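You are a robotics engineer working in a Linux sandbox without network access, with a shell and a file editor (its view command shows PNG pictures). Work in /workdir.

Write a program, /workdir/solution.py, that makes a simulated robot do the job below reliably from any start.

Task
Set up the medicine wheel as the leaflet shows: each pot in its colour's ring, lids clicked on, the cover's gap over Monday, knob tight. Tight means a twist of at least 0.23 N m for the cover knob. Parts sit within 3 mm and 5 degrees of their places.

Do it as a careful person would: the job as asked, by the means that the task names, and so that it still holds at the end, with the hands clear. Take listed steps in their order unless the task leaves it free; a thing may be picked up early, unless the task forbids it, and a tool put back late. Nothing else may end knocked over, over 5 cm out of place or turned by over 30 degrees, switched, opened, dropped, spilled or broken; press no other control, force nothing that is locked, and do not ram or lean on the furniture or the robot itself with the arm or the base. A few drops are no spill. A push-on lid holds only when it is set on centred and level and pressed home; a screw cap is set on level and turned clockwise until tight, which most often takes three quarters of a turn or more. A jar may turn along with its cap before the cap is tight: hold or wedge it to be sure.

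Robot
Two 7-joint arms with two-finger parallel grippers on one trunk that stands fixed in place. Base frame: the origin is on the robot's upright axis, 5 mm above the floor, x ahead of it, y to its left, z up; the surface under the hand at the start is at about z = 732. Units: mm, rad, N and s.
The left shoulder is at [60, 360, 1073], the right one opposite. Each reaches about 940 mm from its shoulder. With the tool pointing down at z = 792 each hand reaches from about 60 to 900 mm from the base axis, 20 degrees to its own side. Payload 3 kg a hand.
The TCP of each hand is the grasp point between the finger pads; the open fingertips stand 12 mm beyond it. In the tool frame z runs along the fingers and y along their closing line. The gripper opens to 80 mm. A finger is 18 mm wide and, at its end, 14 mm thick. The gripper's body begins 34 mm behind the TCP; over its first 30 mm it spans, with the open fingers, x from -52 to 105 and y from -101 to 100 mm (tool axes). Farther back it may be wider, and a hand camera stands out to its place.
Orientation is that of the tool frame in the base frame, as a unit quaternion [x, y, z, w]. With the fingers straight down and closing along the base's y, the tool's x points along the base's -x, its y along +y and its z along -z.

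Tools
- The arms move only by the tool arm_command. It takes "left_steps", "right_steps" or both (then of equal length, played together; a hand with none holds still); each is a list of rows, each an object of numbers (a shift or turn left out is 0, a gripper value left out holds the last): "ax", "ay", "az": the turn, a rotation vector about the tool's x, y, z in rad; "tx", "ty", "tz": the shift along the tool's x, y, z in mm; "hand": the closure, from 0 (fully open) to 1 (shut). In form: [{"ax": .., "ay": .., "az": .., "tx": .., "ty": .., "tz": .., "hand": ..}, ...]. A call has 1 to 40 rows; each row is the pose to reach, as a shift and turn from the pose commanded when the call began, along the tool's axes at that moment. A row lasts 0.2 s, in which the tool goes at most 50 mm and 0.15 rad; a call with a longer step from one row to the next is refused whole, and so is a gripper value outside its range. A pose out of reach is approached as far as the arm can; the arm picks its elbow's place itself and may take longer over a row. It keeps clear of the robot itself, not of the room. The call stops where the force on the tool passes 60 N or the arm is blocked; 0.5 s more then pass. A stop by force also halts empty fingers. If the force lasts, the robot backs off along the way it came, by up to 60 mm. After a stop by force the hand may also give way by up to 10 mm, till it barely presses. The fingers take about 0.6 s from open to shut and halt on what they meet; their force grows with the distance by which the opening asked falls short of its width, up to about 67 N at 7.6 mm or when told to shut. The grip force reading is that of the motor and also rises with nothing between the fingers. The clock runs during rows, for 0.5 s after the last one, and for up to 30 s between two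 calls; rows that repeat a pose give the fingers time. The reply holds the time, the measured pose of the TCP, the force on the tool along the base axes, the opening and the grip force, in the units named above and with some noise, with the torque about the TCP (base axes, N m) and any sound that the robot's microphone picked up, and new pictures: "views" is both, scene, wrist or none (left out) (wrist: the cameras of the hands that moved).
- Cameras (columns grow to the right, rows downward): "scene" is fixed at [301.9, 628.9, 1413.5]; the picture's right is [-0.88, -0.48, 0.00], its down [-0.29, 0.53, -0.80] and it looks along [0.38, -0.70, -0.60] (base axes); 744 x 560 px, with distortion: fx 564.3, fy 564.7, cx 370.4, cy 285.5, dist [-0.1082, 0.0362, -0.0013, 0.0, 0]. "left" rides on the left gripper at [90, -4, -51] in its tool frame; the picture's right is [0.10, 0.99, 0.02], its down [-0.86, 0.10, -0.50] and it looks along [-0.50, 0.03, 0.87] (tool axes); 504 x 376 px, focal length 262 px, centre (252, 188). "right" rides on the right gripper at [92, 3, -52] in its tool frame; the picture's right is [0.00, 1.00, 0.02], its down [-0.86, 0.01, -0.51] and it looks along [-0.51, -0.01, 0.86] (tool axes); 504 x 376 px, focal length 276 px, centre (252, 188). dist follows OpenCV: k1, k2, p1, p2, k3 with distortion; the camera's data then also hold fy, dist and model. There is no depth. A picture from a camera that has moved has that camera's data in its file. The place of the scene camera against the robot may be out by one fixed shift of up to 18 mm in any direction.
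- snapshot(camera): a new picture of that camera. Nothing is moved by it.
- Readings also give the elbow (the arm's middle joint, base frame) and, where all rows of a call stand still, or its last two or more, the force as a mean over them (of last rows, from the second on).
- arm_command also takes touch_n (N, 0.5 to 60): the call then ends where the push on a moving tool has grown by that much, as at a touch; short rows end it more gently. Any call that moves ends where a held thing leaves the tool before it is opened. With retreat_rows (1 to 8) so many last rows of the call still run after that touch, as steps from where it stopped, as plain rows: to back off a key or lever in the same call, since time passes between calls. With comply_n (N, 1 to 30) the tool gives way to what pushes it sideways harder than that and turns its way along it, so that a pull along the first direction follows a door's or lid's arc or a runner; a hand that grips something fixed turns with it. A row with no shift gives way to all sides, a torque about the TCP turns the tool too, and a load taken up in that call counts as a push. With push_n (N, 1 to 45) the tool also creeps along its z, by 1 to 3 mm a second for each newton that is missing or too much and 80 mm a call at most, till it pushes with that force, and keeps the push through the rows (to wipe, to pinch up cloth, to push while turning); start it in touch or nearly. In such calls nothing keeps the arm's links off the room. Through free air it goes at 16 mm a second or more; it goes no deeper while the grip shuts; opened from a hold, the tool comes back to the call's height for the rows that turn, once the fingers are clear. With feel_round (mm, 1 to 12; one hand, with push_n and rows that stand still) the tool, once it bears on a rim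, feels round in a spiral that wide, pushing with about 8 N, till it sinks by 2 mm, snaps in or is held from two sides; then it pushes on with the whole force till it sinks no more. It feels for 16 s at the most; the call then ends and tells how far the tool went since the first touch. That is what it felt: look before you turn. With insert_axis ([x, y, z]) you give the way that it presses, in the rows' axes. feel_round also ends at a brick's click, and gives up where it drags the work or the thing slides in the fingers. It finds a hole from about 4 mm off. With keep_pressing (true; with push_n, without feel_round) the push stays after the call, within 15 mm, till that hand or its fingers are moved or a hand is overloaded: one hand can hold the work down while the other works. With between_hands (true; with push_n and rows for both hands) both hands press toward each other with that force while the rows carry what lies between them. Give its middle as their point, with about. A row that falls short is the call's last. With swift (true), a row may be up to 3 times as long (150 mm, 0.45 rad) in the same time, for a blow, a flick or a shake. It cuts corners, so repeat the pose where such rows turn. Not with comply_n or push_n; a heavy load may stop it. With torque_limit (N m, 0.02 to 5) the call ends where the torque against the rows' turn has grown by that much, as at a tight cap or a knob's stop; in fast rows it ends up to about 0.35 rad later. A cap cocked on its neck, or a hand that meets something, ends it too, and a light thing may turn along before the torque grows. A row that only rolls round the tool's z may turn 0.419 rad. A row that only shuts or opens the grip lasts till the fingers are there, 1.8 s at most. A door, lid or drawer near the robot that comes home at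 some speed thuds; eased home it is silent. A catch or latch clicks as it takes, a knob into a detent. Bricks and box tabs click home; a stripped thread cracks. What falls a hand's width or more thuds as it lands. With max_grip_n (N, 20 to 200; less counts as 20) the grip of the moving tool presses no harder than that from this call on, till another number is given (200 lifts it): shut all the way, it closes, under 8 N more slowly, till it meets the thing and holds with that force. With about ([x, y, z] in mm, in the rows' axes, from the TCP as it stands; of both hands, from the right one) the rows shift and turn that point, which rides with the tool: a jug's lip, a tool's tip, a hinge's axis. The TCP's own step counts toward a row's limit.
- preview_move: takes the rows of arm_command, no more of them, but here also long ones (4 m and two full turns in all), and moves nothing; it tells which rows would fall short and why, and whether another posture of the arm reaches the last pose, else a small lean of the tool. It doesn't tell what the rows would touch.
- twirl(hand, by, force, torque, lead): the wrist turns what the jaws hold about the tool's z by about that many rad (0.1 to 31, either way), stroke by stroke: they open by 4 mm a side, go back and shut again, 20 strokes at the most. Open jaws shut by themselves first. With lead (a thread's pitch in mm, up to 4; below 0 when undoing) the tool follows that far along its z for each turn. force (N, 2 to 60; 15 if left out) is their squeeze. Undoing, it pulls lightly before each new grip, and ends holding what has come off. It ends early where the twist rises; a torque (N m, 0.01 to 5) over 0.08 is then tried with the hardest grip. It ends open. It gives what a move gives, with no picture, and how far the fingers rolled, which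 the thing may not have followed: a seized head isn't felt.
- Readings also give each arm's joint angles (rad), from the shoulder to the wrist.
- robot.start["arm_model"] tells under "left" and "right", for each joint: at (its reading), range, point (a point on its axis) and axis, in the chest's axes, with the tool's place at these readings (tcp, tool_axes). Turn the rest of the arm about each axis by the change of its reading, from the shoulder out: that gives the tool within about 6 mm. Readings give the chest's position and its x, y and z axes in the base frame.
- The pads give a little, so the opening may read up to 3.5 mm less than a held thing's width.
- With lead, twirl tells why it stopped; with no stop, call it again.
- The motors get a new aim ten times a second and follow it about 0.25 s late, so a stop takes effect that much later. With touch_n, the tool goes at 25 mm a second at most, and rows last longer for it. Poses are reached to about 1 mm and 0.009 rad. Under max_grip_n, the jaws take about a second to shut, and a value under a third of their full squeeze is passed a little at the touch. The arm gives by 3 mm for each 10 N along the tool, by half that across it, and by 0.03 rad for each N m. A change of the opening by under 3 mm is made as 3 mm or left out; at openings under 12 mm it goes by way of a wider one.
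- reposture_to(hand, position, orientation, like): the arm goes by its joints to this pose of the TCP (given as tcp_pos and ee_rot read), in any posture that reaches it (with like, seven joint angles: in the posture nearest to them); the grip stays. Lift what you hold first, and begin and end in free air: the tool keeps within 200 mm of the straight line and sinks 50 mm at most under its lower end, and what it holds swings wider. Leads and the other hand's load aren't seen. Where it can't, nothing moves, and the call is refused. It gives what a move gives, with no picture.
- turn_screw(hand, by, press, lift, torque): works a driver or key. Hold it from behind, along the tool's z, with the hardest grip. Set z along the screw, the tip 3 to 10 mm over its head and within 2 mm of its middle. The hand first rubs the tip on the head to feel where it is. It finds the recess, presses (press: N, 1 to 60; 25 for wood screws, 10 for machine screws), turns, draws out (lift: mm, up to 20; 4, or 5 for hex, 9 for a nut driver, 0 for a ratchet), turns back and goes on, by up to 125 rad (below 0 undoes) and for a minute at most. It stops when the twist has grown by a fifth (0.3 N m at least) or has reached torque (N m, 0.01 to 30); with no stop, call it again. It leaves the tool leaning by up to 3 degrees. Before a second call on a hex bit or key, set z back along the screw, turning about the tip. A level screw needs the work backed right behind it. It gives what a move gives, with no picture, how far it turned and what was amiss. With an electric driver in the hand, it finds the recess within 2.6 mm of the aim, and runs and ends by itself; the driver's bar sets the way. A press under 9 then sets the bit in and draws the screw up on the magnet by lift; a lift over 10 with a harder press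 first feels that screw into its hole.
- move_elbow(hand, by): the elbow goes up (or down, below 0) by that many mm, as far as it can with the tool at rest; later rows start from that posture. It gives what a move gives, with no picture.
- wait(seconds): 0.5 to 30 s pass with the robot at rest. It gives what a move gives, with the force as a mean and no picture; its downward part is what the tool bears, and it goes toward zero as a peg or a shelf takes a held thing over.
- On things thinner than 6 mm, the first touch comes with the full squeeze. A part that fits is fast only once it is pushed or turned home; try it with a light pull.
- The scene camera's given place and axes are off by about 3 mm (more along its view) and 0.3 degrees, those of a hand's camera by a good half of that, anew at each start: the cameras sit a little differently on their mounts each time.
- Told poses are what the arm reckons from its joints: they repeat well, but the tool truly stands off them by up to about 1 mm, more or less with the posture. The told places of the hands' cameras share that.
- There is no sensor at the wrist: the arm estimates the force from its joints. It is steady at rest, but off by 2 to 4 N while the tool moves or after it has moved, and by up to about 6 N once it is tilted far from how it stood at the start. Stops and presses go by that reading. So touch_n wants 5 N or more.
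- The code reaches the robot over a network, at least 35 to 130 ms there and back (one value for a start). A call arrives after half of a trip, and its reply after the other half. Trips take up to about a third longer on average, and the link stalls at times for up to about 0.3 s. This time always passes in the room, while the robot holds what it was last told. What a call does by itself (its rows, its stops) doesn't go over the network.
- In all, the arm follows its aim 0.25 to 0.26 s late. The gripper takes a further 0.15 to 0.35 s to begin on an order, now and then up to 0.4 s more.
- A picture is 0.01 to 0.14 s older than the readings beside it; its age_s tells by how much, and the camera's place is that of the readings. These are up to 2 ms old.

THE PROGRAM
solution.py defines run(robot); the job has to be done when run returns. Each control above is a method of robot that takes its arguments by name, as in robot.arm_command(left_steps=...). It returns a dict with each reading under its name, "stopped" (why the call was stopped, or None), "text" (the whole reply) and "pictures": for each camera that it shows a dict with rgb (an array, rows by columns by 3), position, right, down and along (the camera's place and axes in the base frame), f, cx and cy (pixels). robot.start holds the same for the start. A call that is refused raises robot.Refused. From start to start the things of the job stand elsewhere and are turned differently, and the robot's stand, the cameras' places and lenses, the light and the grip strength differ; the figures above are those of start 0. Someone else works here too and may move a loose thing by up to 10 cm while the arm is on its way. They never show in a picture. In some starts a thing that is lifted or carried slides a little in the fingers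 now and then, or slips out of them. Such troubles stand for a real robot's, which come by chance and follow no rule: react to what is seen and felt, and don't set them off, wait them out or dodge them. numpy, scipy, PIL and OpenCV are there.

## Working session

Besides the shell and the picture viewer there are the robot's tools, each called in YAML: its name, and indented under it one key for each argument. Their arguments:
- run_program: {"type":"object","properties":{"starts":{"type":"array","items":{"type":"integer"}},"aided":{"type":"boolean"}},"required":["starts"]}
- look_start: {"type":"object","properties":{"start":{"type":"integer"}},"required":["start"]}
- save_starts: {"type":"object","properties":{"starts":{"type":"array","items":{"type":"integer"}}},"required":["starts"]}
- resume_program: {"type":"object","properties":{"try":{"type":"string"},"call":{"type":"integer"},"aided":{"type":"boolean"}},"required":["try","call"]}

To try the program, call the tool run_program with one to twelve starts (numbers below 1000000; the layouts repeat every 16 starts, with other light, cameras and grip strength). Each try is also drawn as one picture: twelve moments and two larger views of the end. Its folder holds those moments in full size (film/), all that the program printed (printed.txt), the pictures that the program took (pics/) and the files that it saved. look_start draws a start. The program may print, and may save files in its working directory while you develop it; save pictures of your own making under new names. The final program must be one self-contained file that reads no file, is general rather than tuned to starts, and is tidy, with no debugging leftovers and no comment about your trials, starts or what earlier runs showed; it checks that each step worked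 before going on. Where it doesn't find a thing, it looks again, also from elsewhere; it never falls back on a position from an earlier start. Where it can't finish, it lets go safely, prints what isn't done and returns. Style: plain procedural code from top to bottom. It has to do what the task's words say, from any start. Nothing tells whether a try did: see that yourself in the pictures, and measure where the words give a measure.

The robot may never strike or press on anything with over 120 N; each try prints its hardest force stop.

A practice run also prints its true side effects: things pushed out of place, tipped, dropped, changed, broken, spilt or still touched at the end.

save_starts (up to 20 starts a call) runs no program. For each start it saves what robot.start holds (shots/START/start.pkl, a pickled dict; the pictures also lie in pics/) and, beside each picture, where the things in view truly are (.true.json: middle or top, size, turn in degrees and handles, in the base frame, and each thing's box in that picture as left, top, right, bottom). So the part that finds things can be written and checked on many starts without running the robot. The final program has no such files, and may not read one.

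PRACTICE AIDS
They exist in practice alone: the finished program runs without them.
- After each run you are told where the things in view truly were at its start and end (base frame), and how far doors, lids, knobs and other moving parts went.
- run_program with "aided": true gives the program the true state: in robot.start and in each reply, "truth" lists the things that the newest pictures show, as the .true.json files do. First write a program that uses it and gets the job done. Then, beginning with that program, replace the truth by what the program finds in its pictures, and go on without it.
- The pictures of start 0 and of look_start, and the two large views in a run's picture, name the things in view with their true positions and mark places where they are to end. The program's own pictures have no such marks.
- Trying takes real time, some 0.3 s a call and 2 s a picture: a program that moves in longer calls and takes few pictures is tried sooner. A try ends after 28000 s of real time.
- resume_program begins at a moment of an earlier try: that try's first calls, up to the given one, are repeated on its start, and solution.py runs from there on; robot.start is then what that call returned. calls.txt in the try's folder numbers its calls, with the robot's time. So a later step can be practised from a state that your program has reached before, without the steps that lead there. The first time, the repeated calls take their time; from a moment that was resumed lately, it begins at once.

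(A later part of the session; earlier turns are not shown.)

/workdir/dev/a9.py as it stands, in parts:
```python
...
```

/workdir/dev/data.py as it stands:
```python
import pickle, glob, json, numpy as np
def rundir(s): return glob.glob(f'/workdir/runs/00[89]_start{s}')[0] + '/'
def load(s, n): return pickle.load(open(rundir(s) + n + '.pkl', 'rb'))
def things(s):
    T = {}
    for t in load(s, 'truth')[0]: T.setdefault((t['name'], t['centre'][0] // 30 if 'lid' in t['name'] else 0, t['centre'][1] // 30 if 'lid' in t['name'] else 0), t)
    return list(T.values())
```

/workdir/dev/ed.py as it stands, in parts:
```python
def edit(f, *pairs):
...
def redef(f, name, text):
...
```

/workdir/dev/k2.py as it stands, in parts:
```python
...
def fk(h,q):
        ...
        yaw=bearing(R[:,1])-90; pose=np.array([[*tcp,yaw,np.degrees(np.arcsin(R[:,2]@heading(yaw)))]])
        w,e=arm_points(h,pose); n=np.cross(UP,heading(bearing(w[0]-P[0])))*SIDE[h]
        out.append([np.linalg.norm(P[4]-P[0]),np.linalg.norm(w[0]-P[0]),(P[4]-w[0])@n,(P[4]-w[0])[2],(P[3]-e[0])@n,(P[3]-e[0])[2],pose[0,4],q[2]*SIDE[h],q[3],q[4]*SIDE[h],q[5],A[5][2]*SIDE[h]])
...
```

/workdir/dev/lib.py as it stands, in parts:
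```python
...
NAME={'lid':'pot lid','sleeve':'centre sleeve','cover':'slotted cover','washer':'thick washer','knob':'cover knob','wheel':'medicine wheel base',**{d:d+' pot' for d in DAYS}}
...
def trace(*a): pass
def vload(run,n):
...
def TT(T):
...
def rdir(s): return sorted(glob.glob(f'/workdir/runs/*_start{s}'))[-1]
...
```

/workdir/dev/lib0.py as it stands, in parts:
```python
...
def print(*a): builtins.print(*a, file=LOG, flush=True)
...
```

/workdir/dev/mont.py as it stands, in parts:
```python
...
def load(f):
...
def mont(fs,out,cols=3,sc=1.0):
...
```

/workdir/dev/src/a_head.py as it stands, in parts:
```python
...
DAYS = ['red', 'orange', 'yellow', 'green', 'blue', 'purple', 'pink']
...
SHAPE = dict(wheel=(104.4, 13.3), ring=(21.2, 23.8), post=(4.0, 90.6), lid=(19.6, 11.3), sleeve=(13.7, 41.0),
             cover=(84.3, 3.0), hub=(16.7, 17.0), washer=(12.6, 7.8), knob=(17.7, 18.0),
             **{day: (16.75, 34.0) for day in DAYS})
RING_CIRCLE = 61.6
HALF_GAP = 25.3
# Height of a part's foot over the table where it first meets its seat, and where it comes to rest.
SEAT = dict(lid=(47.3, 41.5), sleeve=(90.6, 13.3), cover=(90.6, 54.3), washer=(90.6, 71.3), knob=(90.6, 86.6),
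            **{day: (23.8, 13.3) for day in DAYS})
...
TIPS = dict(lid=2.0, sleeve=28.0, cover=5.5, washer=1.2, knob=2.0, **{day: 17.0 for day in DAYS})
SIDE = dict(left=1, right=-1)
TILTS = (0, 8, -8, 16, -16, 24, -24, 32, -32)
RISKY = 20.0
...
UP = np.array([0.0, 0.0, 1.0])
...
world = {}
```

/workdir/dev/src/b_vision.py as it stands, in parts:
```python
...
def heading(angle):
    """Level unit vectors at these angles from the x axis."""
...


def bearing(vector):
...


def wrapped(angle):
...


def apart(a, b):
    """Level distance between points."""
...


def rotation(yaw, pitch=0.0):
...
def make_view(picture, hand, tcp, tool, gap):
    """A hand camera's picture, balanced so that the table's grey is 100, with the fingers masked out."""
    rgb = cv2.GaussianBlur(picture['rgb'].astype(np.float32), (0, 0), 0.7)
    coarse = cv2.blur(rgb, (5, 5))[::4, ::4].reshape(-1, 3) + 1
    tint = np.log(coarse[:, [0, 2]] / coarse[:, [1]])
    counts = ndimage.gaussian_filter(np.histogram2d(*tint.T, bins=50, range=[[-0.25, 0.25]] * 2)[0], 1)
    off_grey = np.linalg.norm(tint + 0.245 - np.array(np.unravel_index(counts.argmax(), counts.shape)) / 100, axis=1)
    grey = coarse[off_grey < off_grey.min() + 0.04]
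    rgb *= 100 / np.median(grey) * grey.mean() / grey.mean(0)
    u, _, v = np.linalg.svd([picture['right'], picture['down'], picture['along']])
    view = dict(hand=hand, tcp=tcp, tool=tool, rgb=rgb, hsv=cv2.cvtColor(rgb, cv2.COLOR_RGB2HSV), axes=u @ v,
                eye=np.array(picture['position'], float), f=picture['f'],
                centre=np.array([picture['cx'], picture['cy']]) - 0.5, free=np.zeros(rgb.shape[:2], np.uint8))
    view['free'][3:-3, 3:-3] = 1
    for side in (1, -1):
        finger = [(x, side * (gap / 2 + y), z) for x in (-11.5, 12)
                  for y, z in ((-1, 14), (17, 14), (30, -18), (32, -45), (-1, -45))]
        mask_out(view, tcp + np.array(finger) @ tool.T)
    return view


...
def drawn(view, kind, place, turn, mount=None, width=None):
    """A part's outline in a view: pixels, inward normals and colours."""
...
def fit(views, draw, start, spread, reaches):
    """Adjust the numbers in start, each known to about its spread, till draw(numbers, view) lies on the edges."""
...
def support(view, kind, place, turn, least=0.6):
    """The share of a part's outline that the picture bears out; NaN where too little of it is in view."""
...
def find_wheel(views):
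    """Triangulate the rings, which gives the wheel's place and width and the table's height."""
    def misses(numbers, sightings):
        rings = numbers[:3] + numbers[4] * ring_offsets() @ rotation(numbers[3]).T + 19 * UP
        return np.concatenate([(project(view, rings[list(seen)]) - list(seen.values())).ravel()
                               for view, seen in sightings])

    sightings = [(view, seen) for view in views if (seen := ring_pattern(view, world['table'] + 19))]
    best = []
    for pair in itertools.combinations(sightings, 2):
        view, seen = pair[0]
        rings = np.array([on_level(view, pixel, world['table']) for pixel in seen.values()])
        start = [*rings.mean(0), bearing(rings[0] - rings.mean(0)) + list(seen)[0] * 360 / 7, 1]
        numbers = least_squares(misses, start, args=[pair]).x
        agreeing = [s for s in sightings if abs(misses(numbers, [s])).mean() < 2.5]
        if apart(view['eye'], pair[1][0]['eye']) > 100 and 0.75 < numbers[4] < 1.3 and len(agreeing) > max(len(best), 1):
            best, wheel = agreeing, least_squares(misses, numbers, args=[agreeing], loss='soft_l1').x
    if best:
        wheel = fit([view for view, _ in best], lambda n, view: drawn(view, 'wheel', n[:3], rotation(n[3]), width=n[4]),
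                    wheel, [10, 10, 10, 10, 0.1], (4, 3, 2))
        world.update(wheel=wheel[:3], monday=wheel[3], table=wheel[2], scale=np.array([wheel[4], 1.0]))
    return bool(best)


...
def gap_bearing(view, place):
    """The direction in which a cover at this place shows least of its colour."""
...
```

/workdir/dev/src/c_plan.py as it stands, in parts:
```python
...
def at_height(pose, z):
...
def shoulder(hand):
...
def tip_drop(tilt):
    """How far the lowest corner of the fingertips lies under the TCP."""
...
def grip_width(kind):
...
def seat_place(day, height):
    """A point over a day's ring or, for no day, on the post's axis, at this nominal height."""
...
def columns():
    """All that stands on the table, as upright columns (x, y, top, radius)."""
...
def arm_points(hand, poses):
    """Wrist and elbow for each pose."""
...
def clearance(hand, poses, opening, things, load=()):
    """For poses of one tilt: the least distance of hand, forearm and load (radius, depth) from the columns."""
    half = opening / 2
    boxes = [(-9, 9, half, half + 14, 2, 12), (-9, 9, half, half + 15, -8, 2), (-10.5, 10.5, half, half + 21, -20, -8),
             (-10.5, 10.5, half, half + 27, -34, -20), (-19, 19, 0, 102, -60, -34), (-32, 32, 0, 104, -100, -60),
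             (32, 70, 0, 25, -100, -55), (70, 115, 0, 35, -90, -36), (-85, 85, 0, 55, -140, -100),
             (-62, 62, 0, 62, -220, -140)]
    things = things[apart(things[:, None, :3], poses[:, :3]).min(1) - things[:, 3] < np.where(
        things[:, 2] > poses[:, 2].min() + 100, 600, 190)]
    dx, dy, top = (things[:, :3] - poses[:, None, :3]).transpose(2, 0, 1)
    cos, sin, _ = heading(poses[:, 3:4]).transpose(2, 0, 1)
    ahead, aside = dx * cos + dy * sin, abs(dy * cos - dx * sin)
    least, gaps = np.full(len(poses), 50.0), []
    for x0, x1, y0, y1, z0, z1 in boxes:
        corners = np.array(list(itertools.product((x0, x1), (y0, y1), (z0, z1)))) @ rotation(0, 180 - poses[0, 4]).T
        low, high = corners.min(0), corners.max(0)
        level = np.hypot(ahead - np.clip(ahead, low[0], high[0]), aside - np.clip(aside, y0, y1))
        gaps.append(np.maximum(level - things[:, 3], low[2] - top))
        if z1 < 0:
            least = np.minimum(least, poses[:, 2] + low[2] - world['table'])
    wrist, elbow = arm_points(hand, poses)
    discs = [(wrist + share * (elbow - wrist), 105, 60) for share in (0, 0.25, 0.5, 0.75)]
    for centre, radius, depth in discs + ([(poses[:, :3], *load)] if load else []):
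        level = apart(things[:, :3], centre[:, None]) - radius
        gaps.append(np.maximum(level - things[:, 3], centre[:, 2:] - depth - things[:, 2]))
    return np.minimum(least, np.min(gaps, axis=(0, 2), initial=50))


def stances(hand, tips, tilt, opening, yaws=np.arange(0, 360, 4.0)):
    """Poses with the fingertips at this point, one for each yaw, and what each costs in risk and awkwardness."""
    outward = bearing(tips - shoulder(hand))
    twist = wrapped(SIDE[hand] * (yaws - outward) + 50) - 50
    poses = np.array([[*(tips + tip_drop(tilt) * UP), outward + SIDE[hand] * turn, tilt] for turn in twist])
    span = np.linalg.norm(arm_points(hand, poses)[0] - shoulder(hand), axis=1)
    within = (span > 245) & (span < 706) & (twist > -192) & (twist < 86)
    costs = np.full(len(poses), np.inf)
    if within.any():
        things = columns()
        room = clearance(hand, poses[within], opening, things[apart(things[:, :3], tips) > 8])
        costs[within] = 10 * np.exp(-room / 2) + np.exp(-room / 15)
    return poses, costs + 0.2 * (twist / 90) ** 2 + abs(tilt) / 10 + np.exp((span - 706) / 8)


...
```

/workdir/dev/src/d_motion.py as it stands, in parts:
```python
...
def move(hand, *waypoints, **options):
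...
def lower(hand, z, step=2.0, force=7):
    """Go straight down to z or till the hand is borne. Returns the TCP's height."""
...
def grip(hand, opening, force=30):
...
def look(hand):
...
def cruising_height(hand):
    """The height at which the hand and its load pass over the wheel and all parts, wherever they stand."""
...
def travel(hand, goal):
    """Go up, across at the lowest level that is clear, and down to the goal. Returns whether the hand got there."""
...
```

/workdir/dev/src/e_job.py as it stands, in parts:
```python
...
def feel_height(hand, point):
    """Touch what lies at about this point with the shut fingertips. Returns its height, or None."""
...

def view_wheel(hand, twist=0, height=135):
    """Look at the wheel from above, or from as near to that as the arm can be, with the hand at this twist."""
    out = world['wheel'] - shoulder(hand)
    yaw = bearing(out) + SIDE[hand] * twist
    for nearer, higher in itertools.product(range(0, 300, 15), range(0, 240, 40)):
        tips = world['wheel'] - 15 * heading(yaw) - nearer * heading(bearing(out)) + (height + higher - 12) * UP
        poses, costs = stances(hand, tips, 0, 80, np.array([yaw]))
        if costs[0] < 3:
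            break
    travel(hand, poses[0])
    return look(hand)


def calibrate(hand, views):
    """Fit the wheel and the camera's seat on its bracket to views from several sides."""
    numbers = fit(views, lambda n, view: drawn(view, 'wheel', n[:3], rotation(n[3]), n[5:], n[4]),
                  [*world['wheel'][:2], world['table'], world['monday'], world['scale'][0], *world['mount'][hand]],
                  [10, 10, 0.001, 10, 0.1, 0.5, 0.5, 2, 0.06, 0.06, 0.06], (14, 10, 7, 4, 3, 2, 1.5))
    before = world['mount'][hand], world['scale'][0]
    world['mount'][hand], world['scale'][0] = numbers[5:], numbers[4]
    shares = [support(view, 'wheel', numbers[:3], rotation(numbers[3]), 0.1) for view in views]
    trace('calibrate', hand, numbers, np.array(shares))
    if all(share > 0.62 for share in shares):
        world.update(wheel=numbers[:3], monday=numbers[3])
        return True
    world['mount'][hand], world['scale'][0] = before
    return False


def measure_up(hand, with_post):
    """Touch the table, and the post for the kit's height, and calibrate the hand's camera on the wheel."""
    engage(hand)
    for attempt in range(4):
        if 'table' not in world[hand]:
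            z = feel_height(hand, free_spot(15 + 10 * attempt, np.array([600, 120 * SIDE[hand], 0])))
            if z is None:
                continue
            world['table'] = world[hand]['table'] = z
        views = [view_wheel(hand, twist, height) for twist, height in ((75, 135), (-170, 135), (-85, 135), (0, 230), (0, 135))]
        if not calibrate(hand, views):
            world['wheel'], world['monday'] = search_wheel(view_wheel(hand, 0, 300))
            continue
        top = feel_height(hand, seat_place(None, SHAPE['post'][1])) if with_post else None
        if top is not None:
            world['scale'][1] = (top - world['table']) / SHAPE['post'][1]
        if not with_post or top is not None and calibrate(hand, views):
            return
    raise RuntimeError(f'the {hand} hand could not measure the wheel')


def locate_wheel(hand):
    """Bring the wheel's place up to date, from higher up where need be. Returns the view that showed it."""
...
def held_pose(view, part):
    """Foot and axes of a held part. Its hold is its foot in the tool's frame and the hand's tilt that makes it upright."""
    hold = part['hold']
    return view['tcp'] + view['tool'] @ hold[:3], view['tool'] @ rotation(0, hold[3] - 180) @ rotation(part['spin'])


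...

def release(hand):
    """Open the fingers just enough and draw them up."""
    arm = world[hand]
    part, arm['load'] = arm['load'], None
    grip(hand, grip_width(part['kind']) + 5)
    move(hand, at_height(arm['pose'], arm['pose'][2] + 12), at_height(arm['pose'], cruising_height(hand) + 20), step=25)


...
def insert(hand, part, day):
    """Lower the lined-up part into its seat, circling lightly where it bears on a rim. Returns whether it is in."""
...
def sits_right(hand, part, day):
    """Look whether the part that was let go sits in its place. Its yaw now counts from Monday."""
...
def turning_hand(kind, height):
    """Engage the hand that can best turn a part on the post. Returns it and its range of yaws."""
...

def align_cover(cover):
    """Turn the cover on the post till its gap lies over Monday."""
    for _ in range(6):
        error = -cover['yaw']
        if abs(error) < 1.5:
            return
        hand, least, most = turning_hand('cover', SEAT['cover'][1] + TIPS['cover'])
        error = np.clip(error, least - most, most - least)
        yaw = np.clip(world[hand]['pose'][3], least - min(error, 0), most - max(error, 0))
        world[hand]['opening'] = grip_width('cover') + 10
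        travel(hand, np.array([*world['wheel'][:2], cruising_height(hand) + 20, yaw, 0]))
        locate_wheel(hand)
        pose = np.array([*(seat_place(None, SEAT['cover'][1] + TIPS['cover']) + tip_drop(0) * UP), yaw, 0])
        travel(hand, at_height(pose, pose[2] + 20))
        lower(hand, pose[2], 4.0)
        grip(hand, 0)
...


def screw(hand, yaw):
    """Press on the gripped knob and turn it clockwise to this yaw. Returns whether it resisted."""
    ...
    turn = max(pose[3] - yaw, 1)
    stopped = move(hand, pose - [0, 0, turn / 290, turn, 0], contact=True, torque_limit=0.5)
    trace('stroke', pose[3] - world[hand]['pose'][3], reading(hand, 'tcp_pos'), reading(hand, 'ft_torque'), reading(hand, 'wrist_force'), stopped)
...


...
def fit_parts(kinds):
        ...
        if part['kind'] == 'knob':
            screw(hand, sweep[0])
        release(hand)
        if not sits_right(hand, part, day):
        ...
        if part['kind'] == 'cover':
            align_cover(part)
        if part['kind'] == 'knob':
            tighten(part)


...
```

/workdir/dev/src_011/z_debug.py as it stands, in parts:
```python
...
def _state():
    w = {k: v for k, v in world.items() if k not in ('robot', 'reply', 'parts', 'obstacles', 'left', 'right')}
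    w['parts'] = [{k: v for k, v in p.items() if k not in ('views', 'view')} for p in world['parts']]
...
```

```bash
cd /workdir/dev; cat > k3.py <<'E'
from k2 import *
from mont import mont
ims=[]
for s in (17,19,22,27):
    st=load(s,'start'); p=st['pictures']['scene']; im=np.ascontiguousarray(p['rgb']); ax=np.array([p['right'],p['down'],p['along']])
    def pr(X,r,c):
        l=(X-p['position'])@ax.T
        if l[2]<50: return
        u=l[:2]/l[2]; d=p.get('dist',[0,0]); r2=min((u**2).sum(),1); u=u*(1+d[0]*r2+d[1]*r2*r2)*p['f']+[p['cx'],p['cy']]
        cv2.circle(im,tuple(u.astype(int)),int(r*p['f']/l[2]),c,1)
    for h in SIDE:
        P,A,tcp,R=fk(h,st[h+'_joint angles']); W=P[4]; back=-A[4]*np.sign(A[4]@(W-P[3])); inner=A[5]*np.sign(A[5][1])*-SIDE[h]
        pr(W,55,(255,0,0)); pr(W+80*inner,55,(0,255,0)); pr(W+90*inner+90*back,30,(0,255,0))
        for d in (200,280,360): pr(W+d*back,60,(0,0,255))
    ims.append(cv2.resize(im,(640,480)))
mont(ims,'/workdir/v/m.png',2,1)
E
OMP_NUM_THREADS=1 python3 k3.py
```

```text
(no output)
```

View /workdir/v/m.png

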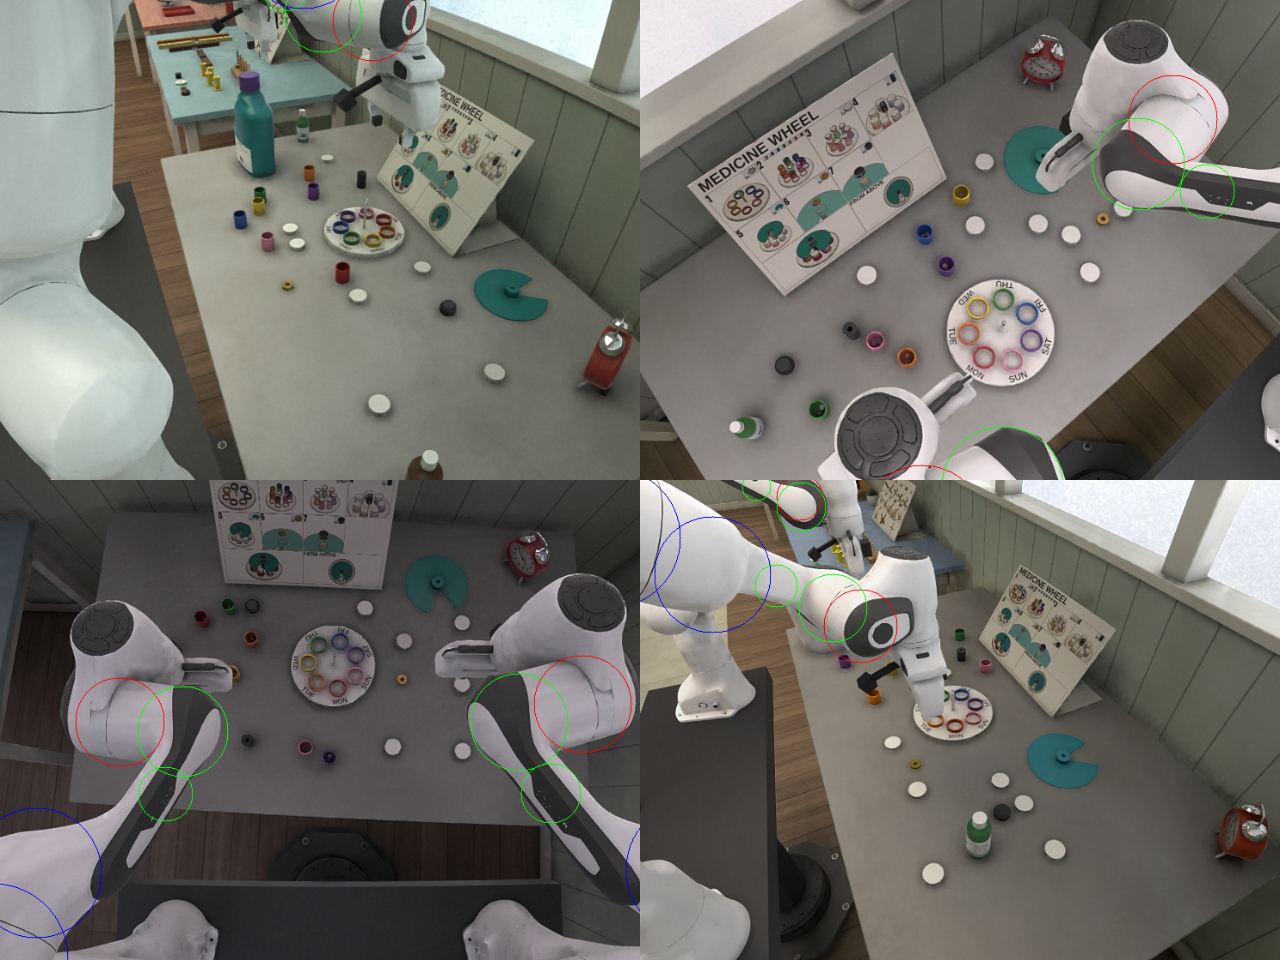

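```bash
cd /workdir; cat runs/01[12]_*/replies.txt | grep -o "\] \[['\"].*" | sed 's/[0-9.-]\+/N/g' | sort | uniq -c | sort -rn | cut -c1-220; cd dev; python3 - <<'E'
from lib import *
v=vload(51,175); print([t for t in TT(v['truth']) if 'knob' in t['name']])
E
for s in 49 51 61; do grep -A200 "PLAN knob" ../runs/012_start$s/log.txt | grep "stroke\|height\|sits cover" | cut -c1-110 | tail -5; done; grep -h "sits cover" ../runs/012*/log.txt
```

```text
    221 ] ["stopped in row N (right hand): the force on the tool changed by as much as was asked; the commanded pose now lies on the row's line, as far along as the tool got"]
    210 ] ["stopped in row N (left hand): the force on the tool changed by as much as was asked; the commanded pose now lies on the row's line, as far along as the tool got"]
     51 ] ['heard: snap']
     17 ] ['heard: snap', "stopped in row N (right hand): the force on the tool changed by as much as was asked; the commanded pose now lies on the row's line, as far along as the tool got"]
      8 ] ['heard: snap', "stopped in row N (left hand): the force on the tool changed by as much as was asked; the commanded pose now lies on the row's line, as far along as the tool got"]
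      4 ] ['stopped in row N (right hand): the torque grew by the amount asked; the commanded pose is now the measured one']
      3 ] ['the right tool went since the first touch: [N, N, N]', 'stopped in row N (right hand): it sank and bears again, or is held from two sides; the commanded pose is now the measured one']
      3 ] ['the left tool went since the first touch: [N, N, N]']
      3 ] ['the left tool went since the first touch: [N, N, N]', 'stopped in row N (left hand): it sank and bears again, or is held from two sides; the commanded pose is now the measured one']
      3 ] ['stopped in row N (left hand): the held thing left the tool; the commanded pose is now the measured one']
      2 ] ['stopped in row N (left hand): the torque grew by the amount asked; the commanded pose is now the measured one']
      1 ] ['the right tool went since the first touch: [N, N, N]']
      1 ] ['stopped in row N (right hand): the held thing left the tool; the commanded pose is now the measured one']
      1 ] ['heard: thud', 'stopped in row N (right hand): the held thing left the tool; the commanded pose is now the measured one']
[]
[793s c568 v179] stroke 272.0 [624.6  76.7 801.9] [0.23 0.23 0.16] [-4.6  4.2 18.9] None
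[794s c569 v179] height 3.19
[808s c575 v180] stroke 251.4 [625.1  76.4 800.5] [ 0.46 -0.17 -0.04] [ 0.5 -4.7  1.8] stopped in row 35 (left
[809s c576 v180] height 1.69
[812s c579 v181] sits cover [ 0.66 -0.1  -0.  ] 0.74 1.46
[740s c525 v173] stroke 276.0 [551.6 -21.7 856.5] [-0.1   0.11  0.07] [-4.1  5.1 14.3] None
[741s c526 v173] height -2.01
[755s c532 v174] stroke 213.64 [551.9 -21.9 855.6] [ 0.06 -0.15 -0.22] [ 1.2 -3.   1. ] stopped in row 30 (lef
[756s c533 v174] height -2.91
[759s c536 v175] sits cover [-0.45  0.51  0.  ] 0.74 0.76
[794s c564 v172] stroke 272.0 [598.8  21.6 817.8] [-0.18  0.42 -0.12] [-4.6 -2.3 13.8] None
[795s c565 v172] height 0.53
[807s c571 v173] stroke 140.81 [598.6  23.4 817.7] [ 0.39 -0.23 -0.22] [-7.2 -3.5  2.4] stopped in row 20 (rig
[808s c572 v173] height 0.43
[810s c575 v174] sits cover [-0.55 -0.39  0.  ] 0.67 -2.25
[635s c482 v160] sits cover [0.06 0.2  0.  ] 0.9 -2.09
[644s c491 v162] sits cover [0.29 0.04 0.  ] 0.75 -0.03
[812s c579 v181] sits cover [ 0.66 -0.1  -0.  ] 0.74 1.46
[565s c431 v153] sits cover [-0.06  0.03  0.  ] 0.83 -0.07
[773s c545 v175] sits cover [ 0.01 -0.06  0.  ] 0.8 4.03
[566s c432 v153] sits cover [ 0.2  -0.58  0.  ] 0.69 -2.66
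[576s c441 v155] sits cover [ 0.14 -0.2   0.  ] 0.7 -0.61
[759s c536 v175] sits cover [-0.45  0.51  0.  ] 0.74 0.76
[619s c474 v153] sits cover [-0.51  0.02  0.  ] 0.81 -0.09
[810s c575 v174] sits cover [-0.55 -0.39  0.  ] 0.67 -2.25
[547s c417 v153] sits cover [0.43 0.14 0.  ] 0.53 0.79
```

```bash
cd /workdir/dev
cat > /tmp/ed4.py <<'E'
import sys; sys.path.insert(0,'/workdir/dev')
from ed import *
edit('a_head.py',"TILTS = (0, 8, -8, 16, -16, 24, -24, 32, -32)","TILTS = (0, 8, -8, 16, -16, 24, -24, 32, -32, 40, 46)",
"HALF_GAP = 25.3\n","HALF_GAP = 25.3\nPITCH = 1.25\n")
edit('b_vision.py',"centre=np.array([picture['cx'], picture['cy']]) - 0.5,","centre=np.array([picture['cx'] - 0.5, picture['cy']]),",
'''        wheel = fit([view for view, _ in best], lambda n, view: drawn(view, 'wheel', n[:3], rotation(n[3]), width=n[4]),
                    wheel, [10, 10, 10, 10, 0.1], (4, 3, 2))
        world.update(wheel=wheel[:3], monday=wheel[3], table=wheel[2], scale=np.array([wheel[4], 1.0]))''',
'''        views = [view for view, _ in best]
        wheel = fit(views, lambda n, view: drawn(view, 'wheel', n[:3], rotation(n[3]), width=n[4]), wheel,
                    [10, 10, 10, 10, 0.1], (4, 3, 2))
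        world.update(wheel=wheel[:3], monday=wheel[3], table=wheel[2], scale=np.array([wheel[4], 1.0]),
                     overview=(views, wheel[[0, 1, 3]]))''')
redef('e_job.py','calibrate','''
def calibrate(hand, views, with_width):
    """Fit the wheel and the camera's seat on its bracket to close views from several sides and to the survey's."""
    def draw(n, view):
        x, y, monday = n[:3] if any(view is close for close in views) else n[3:6]
        return drawn(view, 'wheel', np.array([x, y, world['table']]), rotation(monday), n[7:], n[6])

    distant, surveyed = world['overview']
    numbers = fit(views + [view for view in distant if view['hand'] == hand], draw,
                  [*world['wheel'][:2], world['monday'], *surveyed, world['scale'][0], *world['mount'][hand]],
                  [10] * 6 + [0.1 if with_width else 1e-5, 1, 1, 2, 0.1, 0.1, 0.1], (14, 10, 7, 4, 3, 2, 1.5))
    before = world['mount'][hand], world['scale'][0]
    world['mount'][hand], world['scale'][0] = numbers[7:], numbers[6]
    place = np.append(numbers[:2], world['table'])
    shares = [support(view, 'wheel', place, rotation(numbers[2]), 0.1) for view in views]
    trace('calibrate', hand, numbers, np.array(shares))
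    if all(share > 0.62 for share in shares):
        world.update(wheel=place, monday=numbers[2])
        return True
    world['mount'][hand], world['scale'][0] = before
    return False
''')
edit('e_job.py',"if not calibrate(hand, views):","if not calibrate(hand, views, with_size):",
"top is not None and calibrate(hand, views):","top is not None and calibrate(hand, views, with_size):",
"def measure_up(hand, with_post):","def measure_up(hand, with_size):","if with_post else None","if with_size else None","if not with_post or","if not with_size or")
redef('c_plan.py','arm_points','''
def wrist_places(hand, poses):
    tilt = np.radians(poses[:, 4:])
    along = np.sin(tilt) * heading(poses[:, 3]) - np.cos(tilt) * UP
    back = shoulder(hand) - poses[:, :3]
    back -= (back * along).sum(1, keepdims=True) * along
    return poses[:, :3] - 207 * along + 88 * back / np.linalg.norm(back, axis=1, keepdims=True)


def forearm(hand, poses):
    """Balls (centre for each pose, radius) that cover the wrist and the forearm, which bulges toward the trunk."""
    wrist = wrist_places(hand, poses)
    out = wrist - shoulder(hand)
    span = np.linalg.norm(out, axis=1, keepdims=True)
    rise = np.arccos(np.clip((span ** 2 + 393 ** 2 - 327 ** 2) / (786 * span), -1, 1)) - np.arcsin(out[:, 2:] / span) + 0.17
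    back = np.sin(rise) * UP - np.cos(rise) * heading(bearing(out.T))
    inward = heading(bearing(out.T) - 90 * SIDE[hand])
    return [(wrist + along * back + aside * inward, radius) for along, aside, radius in
            ((0, 0, 62), (0, 75, 60), (100, 85, 45), (200, 15, 68), (280, 0, 68), (360, 0, 75))]
''')
edit('c_plan.py',"(32, 70, 0, 25, -100, -55), (70, 115, 0, 35, -90, -36), (-85, 85, 0, 55, -140, -100),\n             (-62, 62, 0, 62, -220, -140)]",
"(-53, -19, 0, 32, -100, -44), (32, 70, 0, 25, -100, -55), (70, 115, 0, 35, -90, -36),\n             (-85, 85, 0, 55, -140, -100), (-62, 62, 0, 62, -220, -140)]",
'''    wrist, elbow = arm_points(hand, poses)
    discs = [(wrist + share * (elbow - wrist), 105, 60) for share in (0, 0.25, 0.5, 0.75)]
    for centre, radius, depth in discs + ([(poses[:, :3], *load)] if load else []):
        level = apart(things[:, :3], centre[:, None]) - radius
        gaps.append(np.maximum(level - things[:, 3], centre[:, 2:] - depth - things[:, 2]))
''','''    for centre, radius in forearm(hand, poses):
        level = apart(things[:, :3], centre[:, None]) - things[:, 3]
        gaps.append((np.hypot(np.maximum(level, 0), np.maximum(centre[:, 2:] - things[:, 2], 0)) - radius) / 5)
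    if load:
        gaps.append(np.maximum(np.hypot(dx, dy) - load[0] - things[:, 3], -load[1] - top))
''','''"""For poses of one tilt: the least distance of hand, forearm and load (radius, depth) from the columns."""''',
'''"""For poses of one tilt: the least distance of hand, forearm and load (radius, depth) from the columns.

    The forearm's distance counts for less, since the arm picks its elbow's place itself.
    """''',"arm_points(hand, poses)[0]","wrist_places(hand, poses)","(span < 706)","(span < 713)")
redef('e_job.py','view_wheel','''
def view_wheel(hand, twist=0, height=135, day=None):
    """Look at the wheel, or at a day, from above or as near to that as the arm can be, with the hand at this twist."""
    middle = seat_place(day, 0)
    outward = bearing(middle - shoulder(hand))
    yaw = outward + SIDE[hand] * twist
    for nearer, higher in itertools.product(range(0, 300, 15), range(0, 240, 40)):
        tips = middle + (35 if day else -15) * heading(yaw) - nearer * heading(outward) + (height + higher - 12) * UP
        poses, costs = stances(hand, tips, 0, 80, np.array([yaw]))
        if costs[0] < 3:
            break
    travel(hand, poses[0])
    return look(hand)
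''')
redef('e_job.py','align_cover','''
def cover_error(hand, cover):
    """Look down through the cover's gap. Returns how far the cover has to turn to lie over Monday."""
    twist = SIDE[hand] * (world[hand]['pose'][3] - bearing(world['wheel'] - shoulder(hand)))
    view_wheel(hand, np.clip(twist, -170, 70), 170, DAYS[0])
    sits_right(hand, cover, None)
    return -cover['yaw']


def straddle(hand, kind, height, yaw):
    """Bring the open fingers down beside a part whose foot is at this height on the post. Returns the pose."""
    world[hand]['opening'] = grip_width(kind) + 10
    travel(hand, np.array([*world['wheel'][:2], cruising_height(hand) + 35, yaw, 0]))
    locate_wheel(hand)
    pose = np.array([*(seat_place(None, height + TIPS[kind]) + tip_drop(0) * UP), yaw, 0])
    travel(hand, at_height(pose, pose[2] + 25))
    lower(hand, pose[2], 4.0)
    return pose


def align_cover(hand, cover):
    """Turn the cover on the post till its gap lies over Monday."""
    for attempt in range(8):
        if abs(error := cover_error(hand, cover)) < 1.2 + 0.3 * attempt:
            return
        hand, least, most = turning_hand('cover', SEAT['cover'][1] + TIPS['cover'])
        error = np.clip(error, least - most, most - least)
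        yaw = np.clip(world[hand]['pose'][3], least - min(error, 0), most - max(error, 0))
        pose = straddle(hand, 'cover', SEAT['cover'][1], yaw)
        grip(hand, 0)
        move(hand, pose + [0, 0, 0, error, 0], turn=5, contact=True, torque_limit=0.5)
        cover['yaw'] += world[hand]['pose'][3] - yaw
        release(hand, 'cover')
    raise RuntimeError("the cover's gap would not stay over Monday")
''')
redef('e_job.py','tighten','''
def tighten(cover):
    """Screw the knob down stroke by stroke till it resists twice running, and see that the cover has kept its place."""
    bottom = SEAT['washer'][1] + SHAPE['washer'][1]
    hand, least, most = turning_hand('knob', bottom + TIPS['knob'])
    height, strokes = SEAT['knob'][1] - 1, int(14 * 360 / (most - least))
    while height > bottom + 1.5:
        pose, resisted = straddle(hand, 'knob', height, most), 0
        lowest = pose[2] - (height - bottom) * world['scale'][1]
        while resisted < 2 or most - world[hand]['pose'][3] > 25:
            if (strokes := strokes - 1) < 0:
                raise RuntimeError('the knob does not get tight')
            move(hand, pose, turn=20)
            grip(hand, 0, 60)
            resisted = resisted + 1 if screw(hand, least) else 0
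            grip(hand, grip_width('knob') + 10)
            pose = at_height(pose, max(pose[2] - PITCH * (most - world[hand]['pose'][3]) / 360, lowest))
        release(hand, 'knob')
        top = feel_height(hand, seat_place(None, bottom + SHAPE['knob'][1]))
        if top is None:
            raise RuntimeError('the knob is not on the post')
        height = (top - world['table']) / world['scale'][1] - SHAPE['knob'][1]
        trace('knob height', height - bottom)
    turned = gap_bearing(view_wheel(hand, 0, 200), seat_place(None, SEAT['cover'][1])) - cover['yaw'] - world['monday']
    world['monday'] += np.clip(wrapped(turned), -25, 25)
    if abs(cover_error(hand, cover)) > 5:
        raise RuntimeError("the cover's gap has turned off Monday")
''')
edit('e_job.py',"pose - [0, 0, turn / 290, turn, 0]","pose - [0, 0, PITCH * turn / 360, turn, 0]",
'''def release(hand):
    """Open the fingers just enough and draw them up."""
    arm = world[hand]
    part, arm['load'] = arm['load'], None
    grip(hand, grip_width(part['kind']) + 5)''','''def release(hand, kind):
    """Open the fingers just enough and draw them up."""
    arm = world[hand]
    arm['load'] = None
    grip(hand, max(arm['opening'], grip_width(kind) + 5))''',
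"part['spin'])\n        release(hand)","part['spin'])\n        release(hand, part['kind'])",
"sweep[0])\n        release(hand)","sweep[0])\n        release(hand, part['kind'])",
"align_cover(part)","align_cover(hand, part)","tighten(part)","tighten(next(other for other in world['parts'] if other['kind'] == 'cover'))")
edit('z_debug.py',"'obstacles', 'left', 'right')","'obstacles', 'left', 'right', 'overview')")
E
python3 /tmp/ed4.py; sed -i 's/w,e=arm_points(h,pose);/w=e=wrist_places(h,pose);/' k2.py
OMP_NUM_THREADS=1 python3 a9.py 59 154 cover | sed 's/np.float64//g' | grep "take\|put"; OMP_NUM_THREADS=1 python3 a9.py 62 159 lid | sed 's/np.float64//g' | grep "take\|put"
cat > a7.py <<'E'
from lib import *
import lib
for s in (48,50,58,59,63):
    d=rdir(s); S={}
    for n in range(1,64,2):
        for t in TT(pickle.load(open(f'{d}/v{n}.pkl','rb'))[2]): S[t['name']]=t['size']
    true=(S[NAME['wheel']][0]/208.8+S[NAME['cover']][0]/168.8)/2
    last={}
    for l in open(d+'/log.txt'):
        m=re.match(r'\[\d+s c\d+ v(\d+)\] calibrate (\w+)',l)
        if m: last[m[2]]=int(m[1])
    SV=[vload(s,n) for n in range(1,49) if (n-1)%6 in (2,3)]; find_wheel(SV); ov=world['overview']; sc=None
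    for h,n in last.items():
        vload(s,n+1); hs=world['scale'][1]
        V=[vload(s,k) for k in range(n-4,n+1)]; world['overview']=ov
        if sc: world['scale'][0]=sc
        lib.trace=lambda *a: print(s,h,f'{100*(a[2][6]/true-1):+.2f}',a[2][3:6]-a[2][:3],a[2][7:],a[3],round(time.time()-t0,1))
        t0=time.time(); calibrate(h,V,sc is None)
        if sc is None: world['scale'][1]=hs; t0=time.time(); calibrate(h,V,True); sc=world['scale'][0]
E
OMP_NUM_THREADS=1 python3 a7.py
```

```text
take {('right', 32): ((1475.5), 12), ('right', -32): ((5.1), 184), ('right', 40): ((4184601.1), 12)}
put None {('left', 0): ((0.5), -17), ('left', 8): ((1.3), -13), ('left', -8): ((1.3), -17), ('left', 16): ((2.1), -9), ('left', -16): ((2.1), -21), ('left', 24): ((3.2), -25), ('left', -24): ((2.9), 18), ('left', 32): ((367.8), -105), ('left', -32): ((3.8), -81), ('left', 40): ((845.1), -105), ('left', 46): ((2580.2), -105), ('right', 0): ((0.5), 34), ('right', 8): ((1.3), 38), ('right', -8): ((1.5), 114), ('right', 16): ((2.1), 42), ('right', -16): ((2.3), 118), ('right', 24): ((3.2), 34), ('right', -24): ((3.1), 130), ('right', 32): ((493.5), -1), ('right', -32): ((3.9), 130), ('right', 40): ((1135.9), -1), ('right', 46): ((3472.2), -1)}
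take {('right', 32): ((8881.5), -4), ('right', -32): ((2054.9), 187), ('right', 40): ((25270854.4), -12)}
put yellow {('left', 0): ((1.6), -61), ('left', 8): ((2.2), -9), ('left', -8): ((1.9), -57), ('left', 16): ((2.5), -13), ('left', -16): ((2.4), -53), ('left', 24): ((3.1), -17), ('left', -24): ((3.5), -49), ('left', 32): ((4.0), -21), ('left', -32): ((4.7), -197), ('left', 40): ((11.0), -5), ('left', 46): ((67.0), -5), ('right', 0): ((1.8), 118), ('right', 8): ((2.1), 122), ('right', -8): ((2.7), 170), ('right', 16): ((2.6), -13), ('right', -16): ((3.0), 166), ('right', 24): ((3.1), -17), ('right', -24): ((3.2), -49), ('right', 32): ((4.1), -17), ('right', -32): ((4.1), -45), ('right', 40): ((11.0), -5), ('right', 46): ((67.0), 34)}
48 right -0.14 [0.13 0.03 0.06] [-3.01 -1.61  2.82  0.02  0.1   0.07] [0.86 0.87 0.89 0.86 0.86] 1.4
48 right -0.20 [0.11 0.06 0.05] [-3.06 -1.63  3.38  0.02  0.1   0.07] [0.86 0.89 0.89 0.85 0.88] 1.4
48 left -0.20 [-0.26 -0.03 -0.  ] [ 2.97  0.01 -1.15 -0.1   0.15 -0.09] [0.87 0.9  0.89 0.79 0.85] 1.3
50 right -0.10 [-0.06 -0.23  0.04] [-1.43 -1.76  4.99 -0.11 -0.11  0.03] [0.86 0.89 0.87 0.85 0.9 ] 1.4
50 right -0.06 [-0.15 -0.15  0.03] [-1.52 -1.86  4.18 -0.13 -0.09  0.03] [0.88 0.9  0.86 0.84 0.9 ] 1.5
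50 left -0.06 [-0.4   0.16  0.12] [-1.47 -1.36  2.26  0.08  0.2  -0.05] [0.86 0.9  0.91 0.88 0.9 ] 1.5
58 right +0.04 [ 85.98 -40.05  -1.18] [-0.83 -0.07  0.46  0.07  0.02 -0.18] [0.91 0.9  0.88 0.82 0.88] 1.3
58 right +0.01 [ 85.94 -40.07  -1.19] [-0.82 -0.07  0.7   0.08  0.02 -0.2 ] [0.91 0.87 0.88 0.85 0.87] 1.3
58 left +0.01 [ 85.93 -40.61  -1.23] [-2.41 -1.96  0.31  0.02 -0.17 -0.04] [0.88 0.88 0.88 0.82 0.87] 1.2
59 left -0.11 [-0.56  0.15 -0.03] [-2.31 -0.39  1.74 -0.07  0.03  0.19] [0.87 0.89 0.89 0.85 0.89] 1.6
59 left -0.14 [-0.65  0.09 -0.02] [-2.38 -0.35  1.74 -0.06  0.05  0.21] [0.87 0.88 0.88 0.85 0.89] 1.5
59 right -0.14 [-0.05  0.16 -0.02] [-4.16 -2.13  4.79  0.02  0.   -0.06] [0.89 0.91 0.88 0.83 0.89] 1.4
63 right -0.38 [ 0.41  0.21 -0.04] [-2.59 -2.04  2.87 -0.    0.13  0.16] [0.82 0.83 0.81 0.86 0.87] 1.6
63 right -0.35 [ 0.23  0.23 -0.02] [-2.69 -2.14  2.46 -0.02  0.16  0.17] [0.81 0.84 0.81 0.87 0.86] 1.6
63 left -0.35 [ 0.13 -0.88  0.01] [ 1.11 -2.16 -1.48 -0.16  0.07 -0.18] [0.87 0.87 0.9  0.84 0.9 ] 1.2
```

```bash
cd /workdir && ls dev dev/src && wc -l dev/src/*.py && cat dev/build.sh && ls
```

```text
dev:
a1.py
a2.py
a3.py
a4.py
a5.py
a6.py
a7.py
a8.py
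a9.py
build.sh
c1.py
c2.py
data.py
e1.py
e2.py
e3.py
e4.py
e5.py
e6.py
ed.py
g1.py
k1.py
k2.py
k3.py
lib.py
lib0.py
m1.py
mont.py
p1.py
src
src_011
t1.py
t2.py
t3.py
t4.py
t5.py
t6.py
t7.py
t8.py
t9.py
vis0.py
vs.py
z1.py

dev/src:
a_head.py
b_vision.py
c_plan.py
d_motion.py
e_job.py
z_debug.py
   41 dev/src/a_head.py
  451 dev/src/b_vision.py
  175 dev/src/c_plan.py
  118 dev/src/d_motion.py
  482 dev/src/e_job.py
   37 dev/src/z_debug.py
 1304 total
#!/bin/bash
# build.sh      -> debug build;  build.sh final -> without trace lines
cd /workdir/dev/src
if [ "$1" = final ]; then cat [a-y]_*.py | grep -v '^ *trace(' > /workdir/solution.py; else cat [a-z]_*.py > /workdir/solution.py; fi
python3 -m py_compile /workdir/solution.py && wc -l /workdir/solution.py
__pycache__
dev
pics
runs
shots
solution.py
start0
v
```

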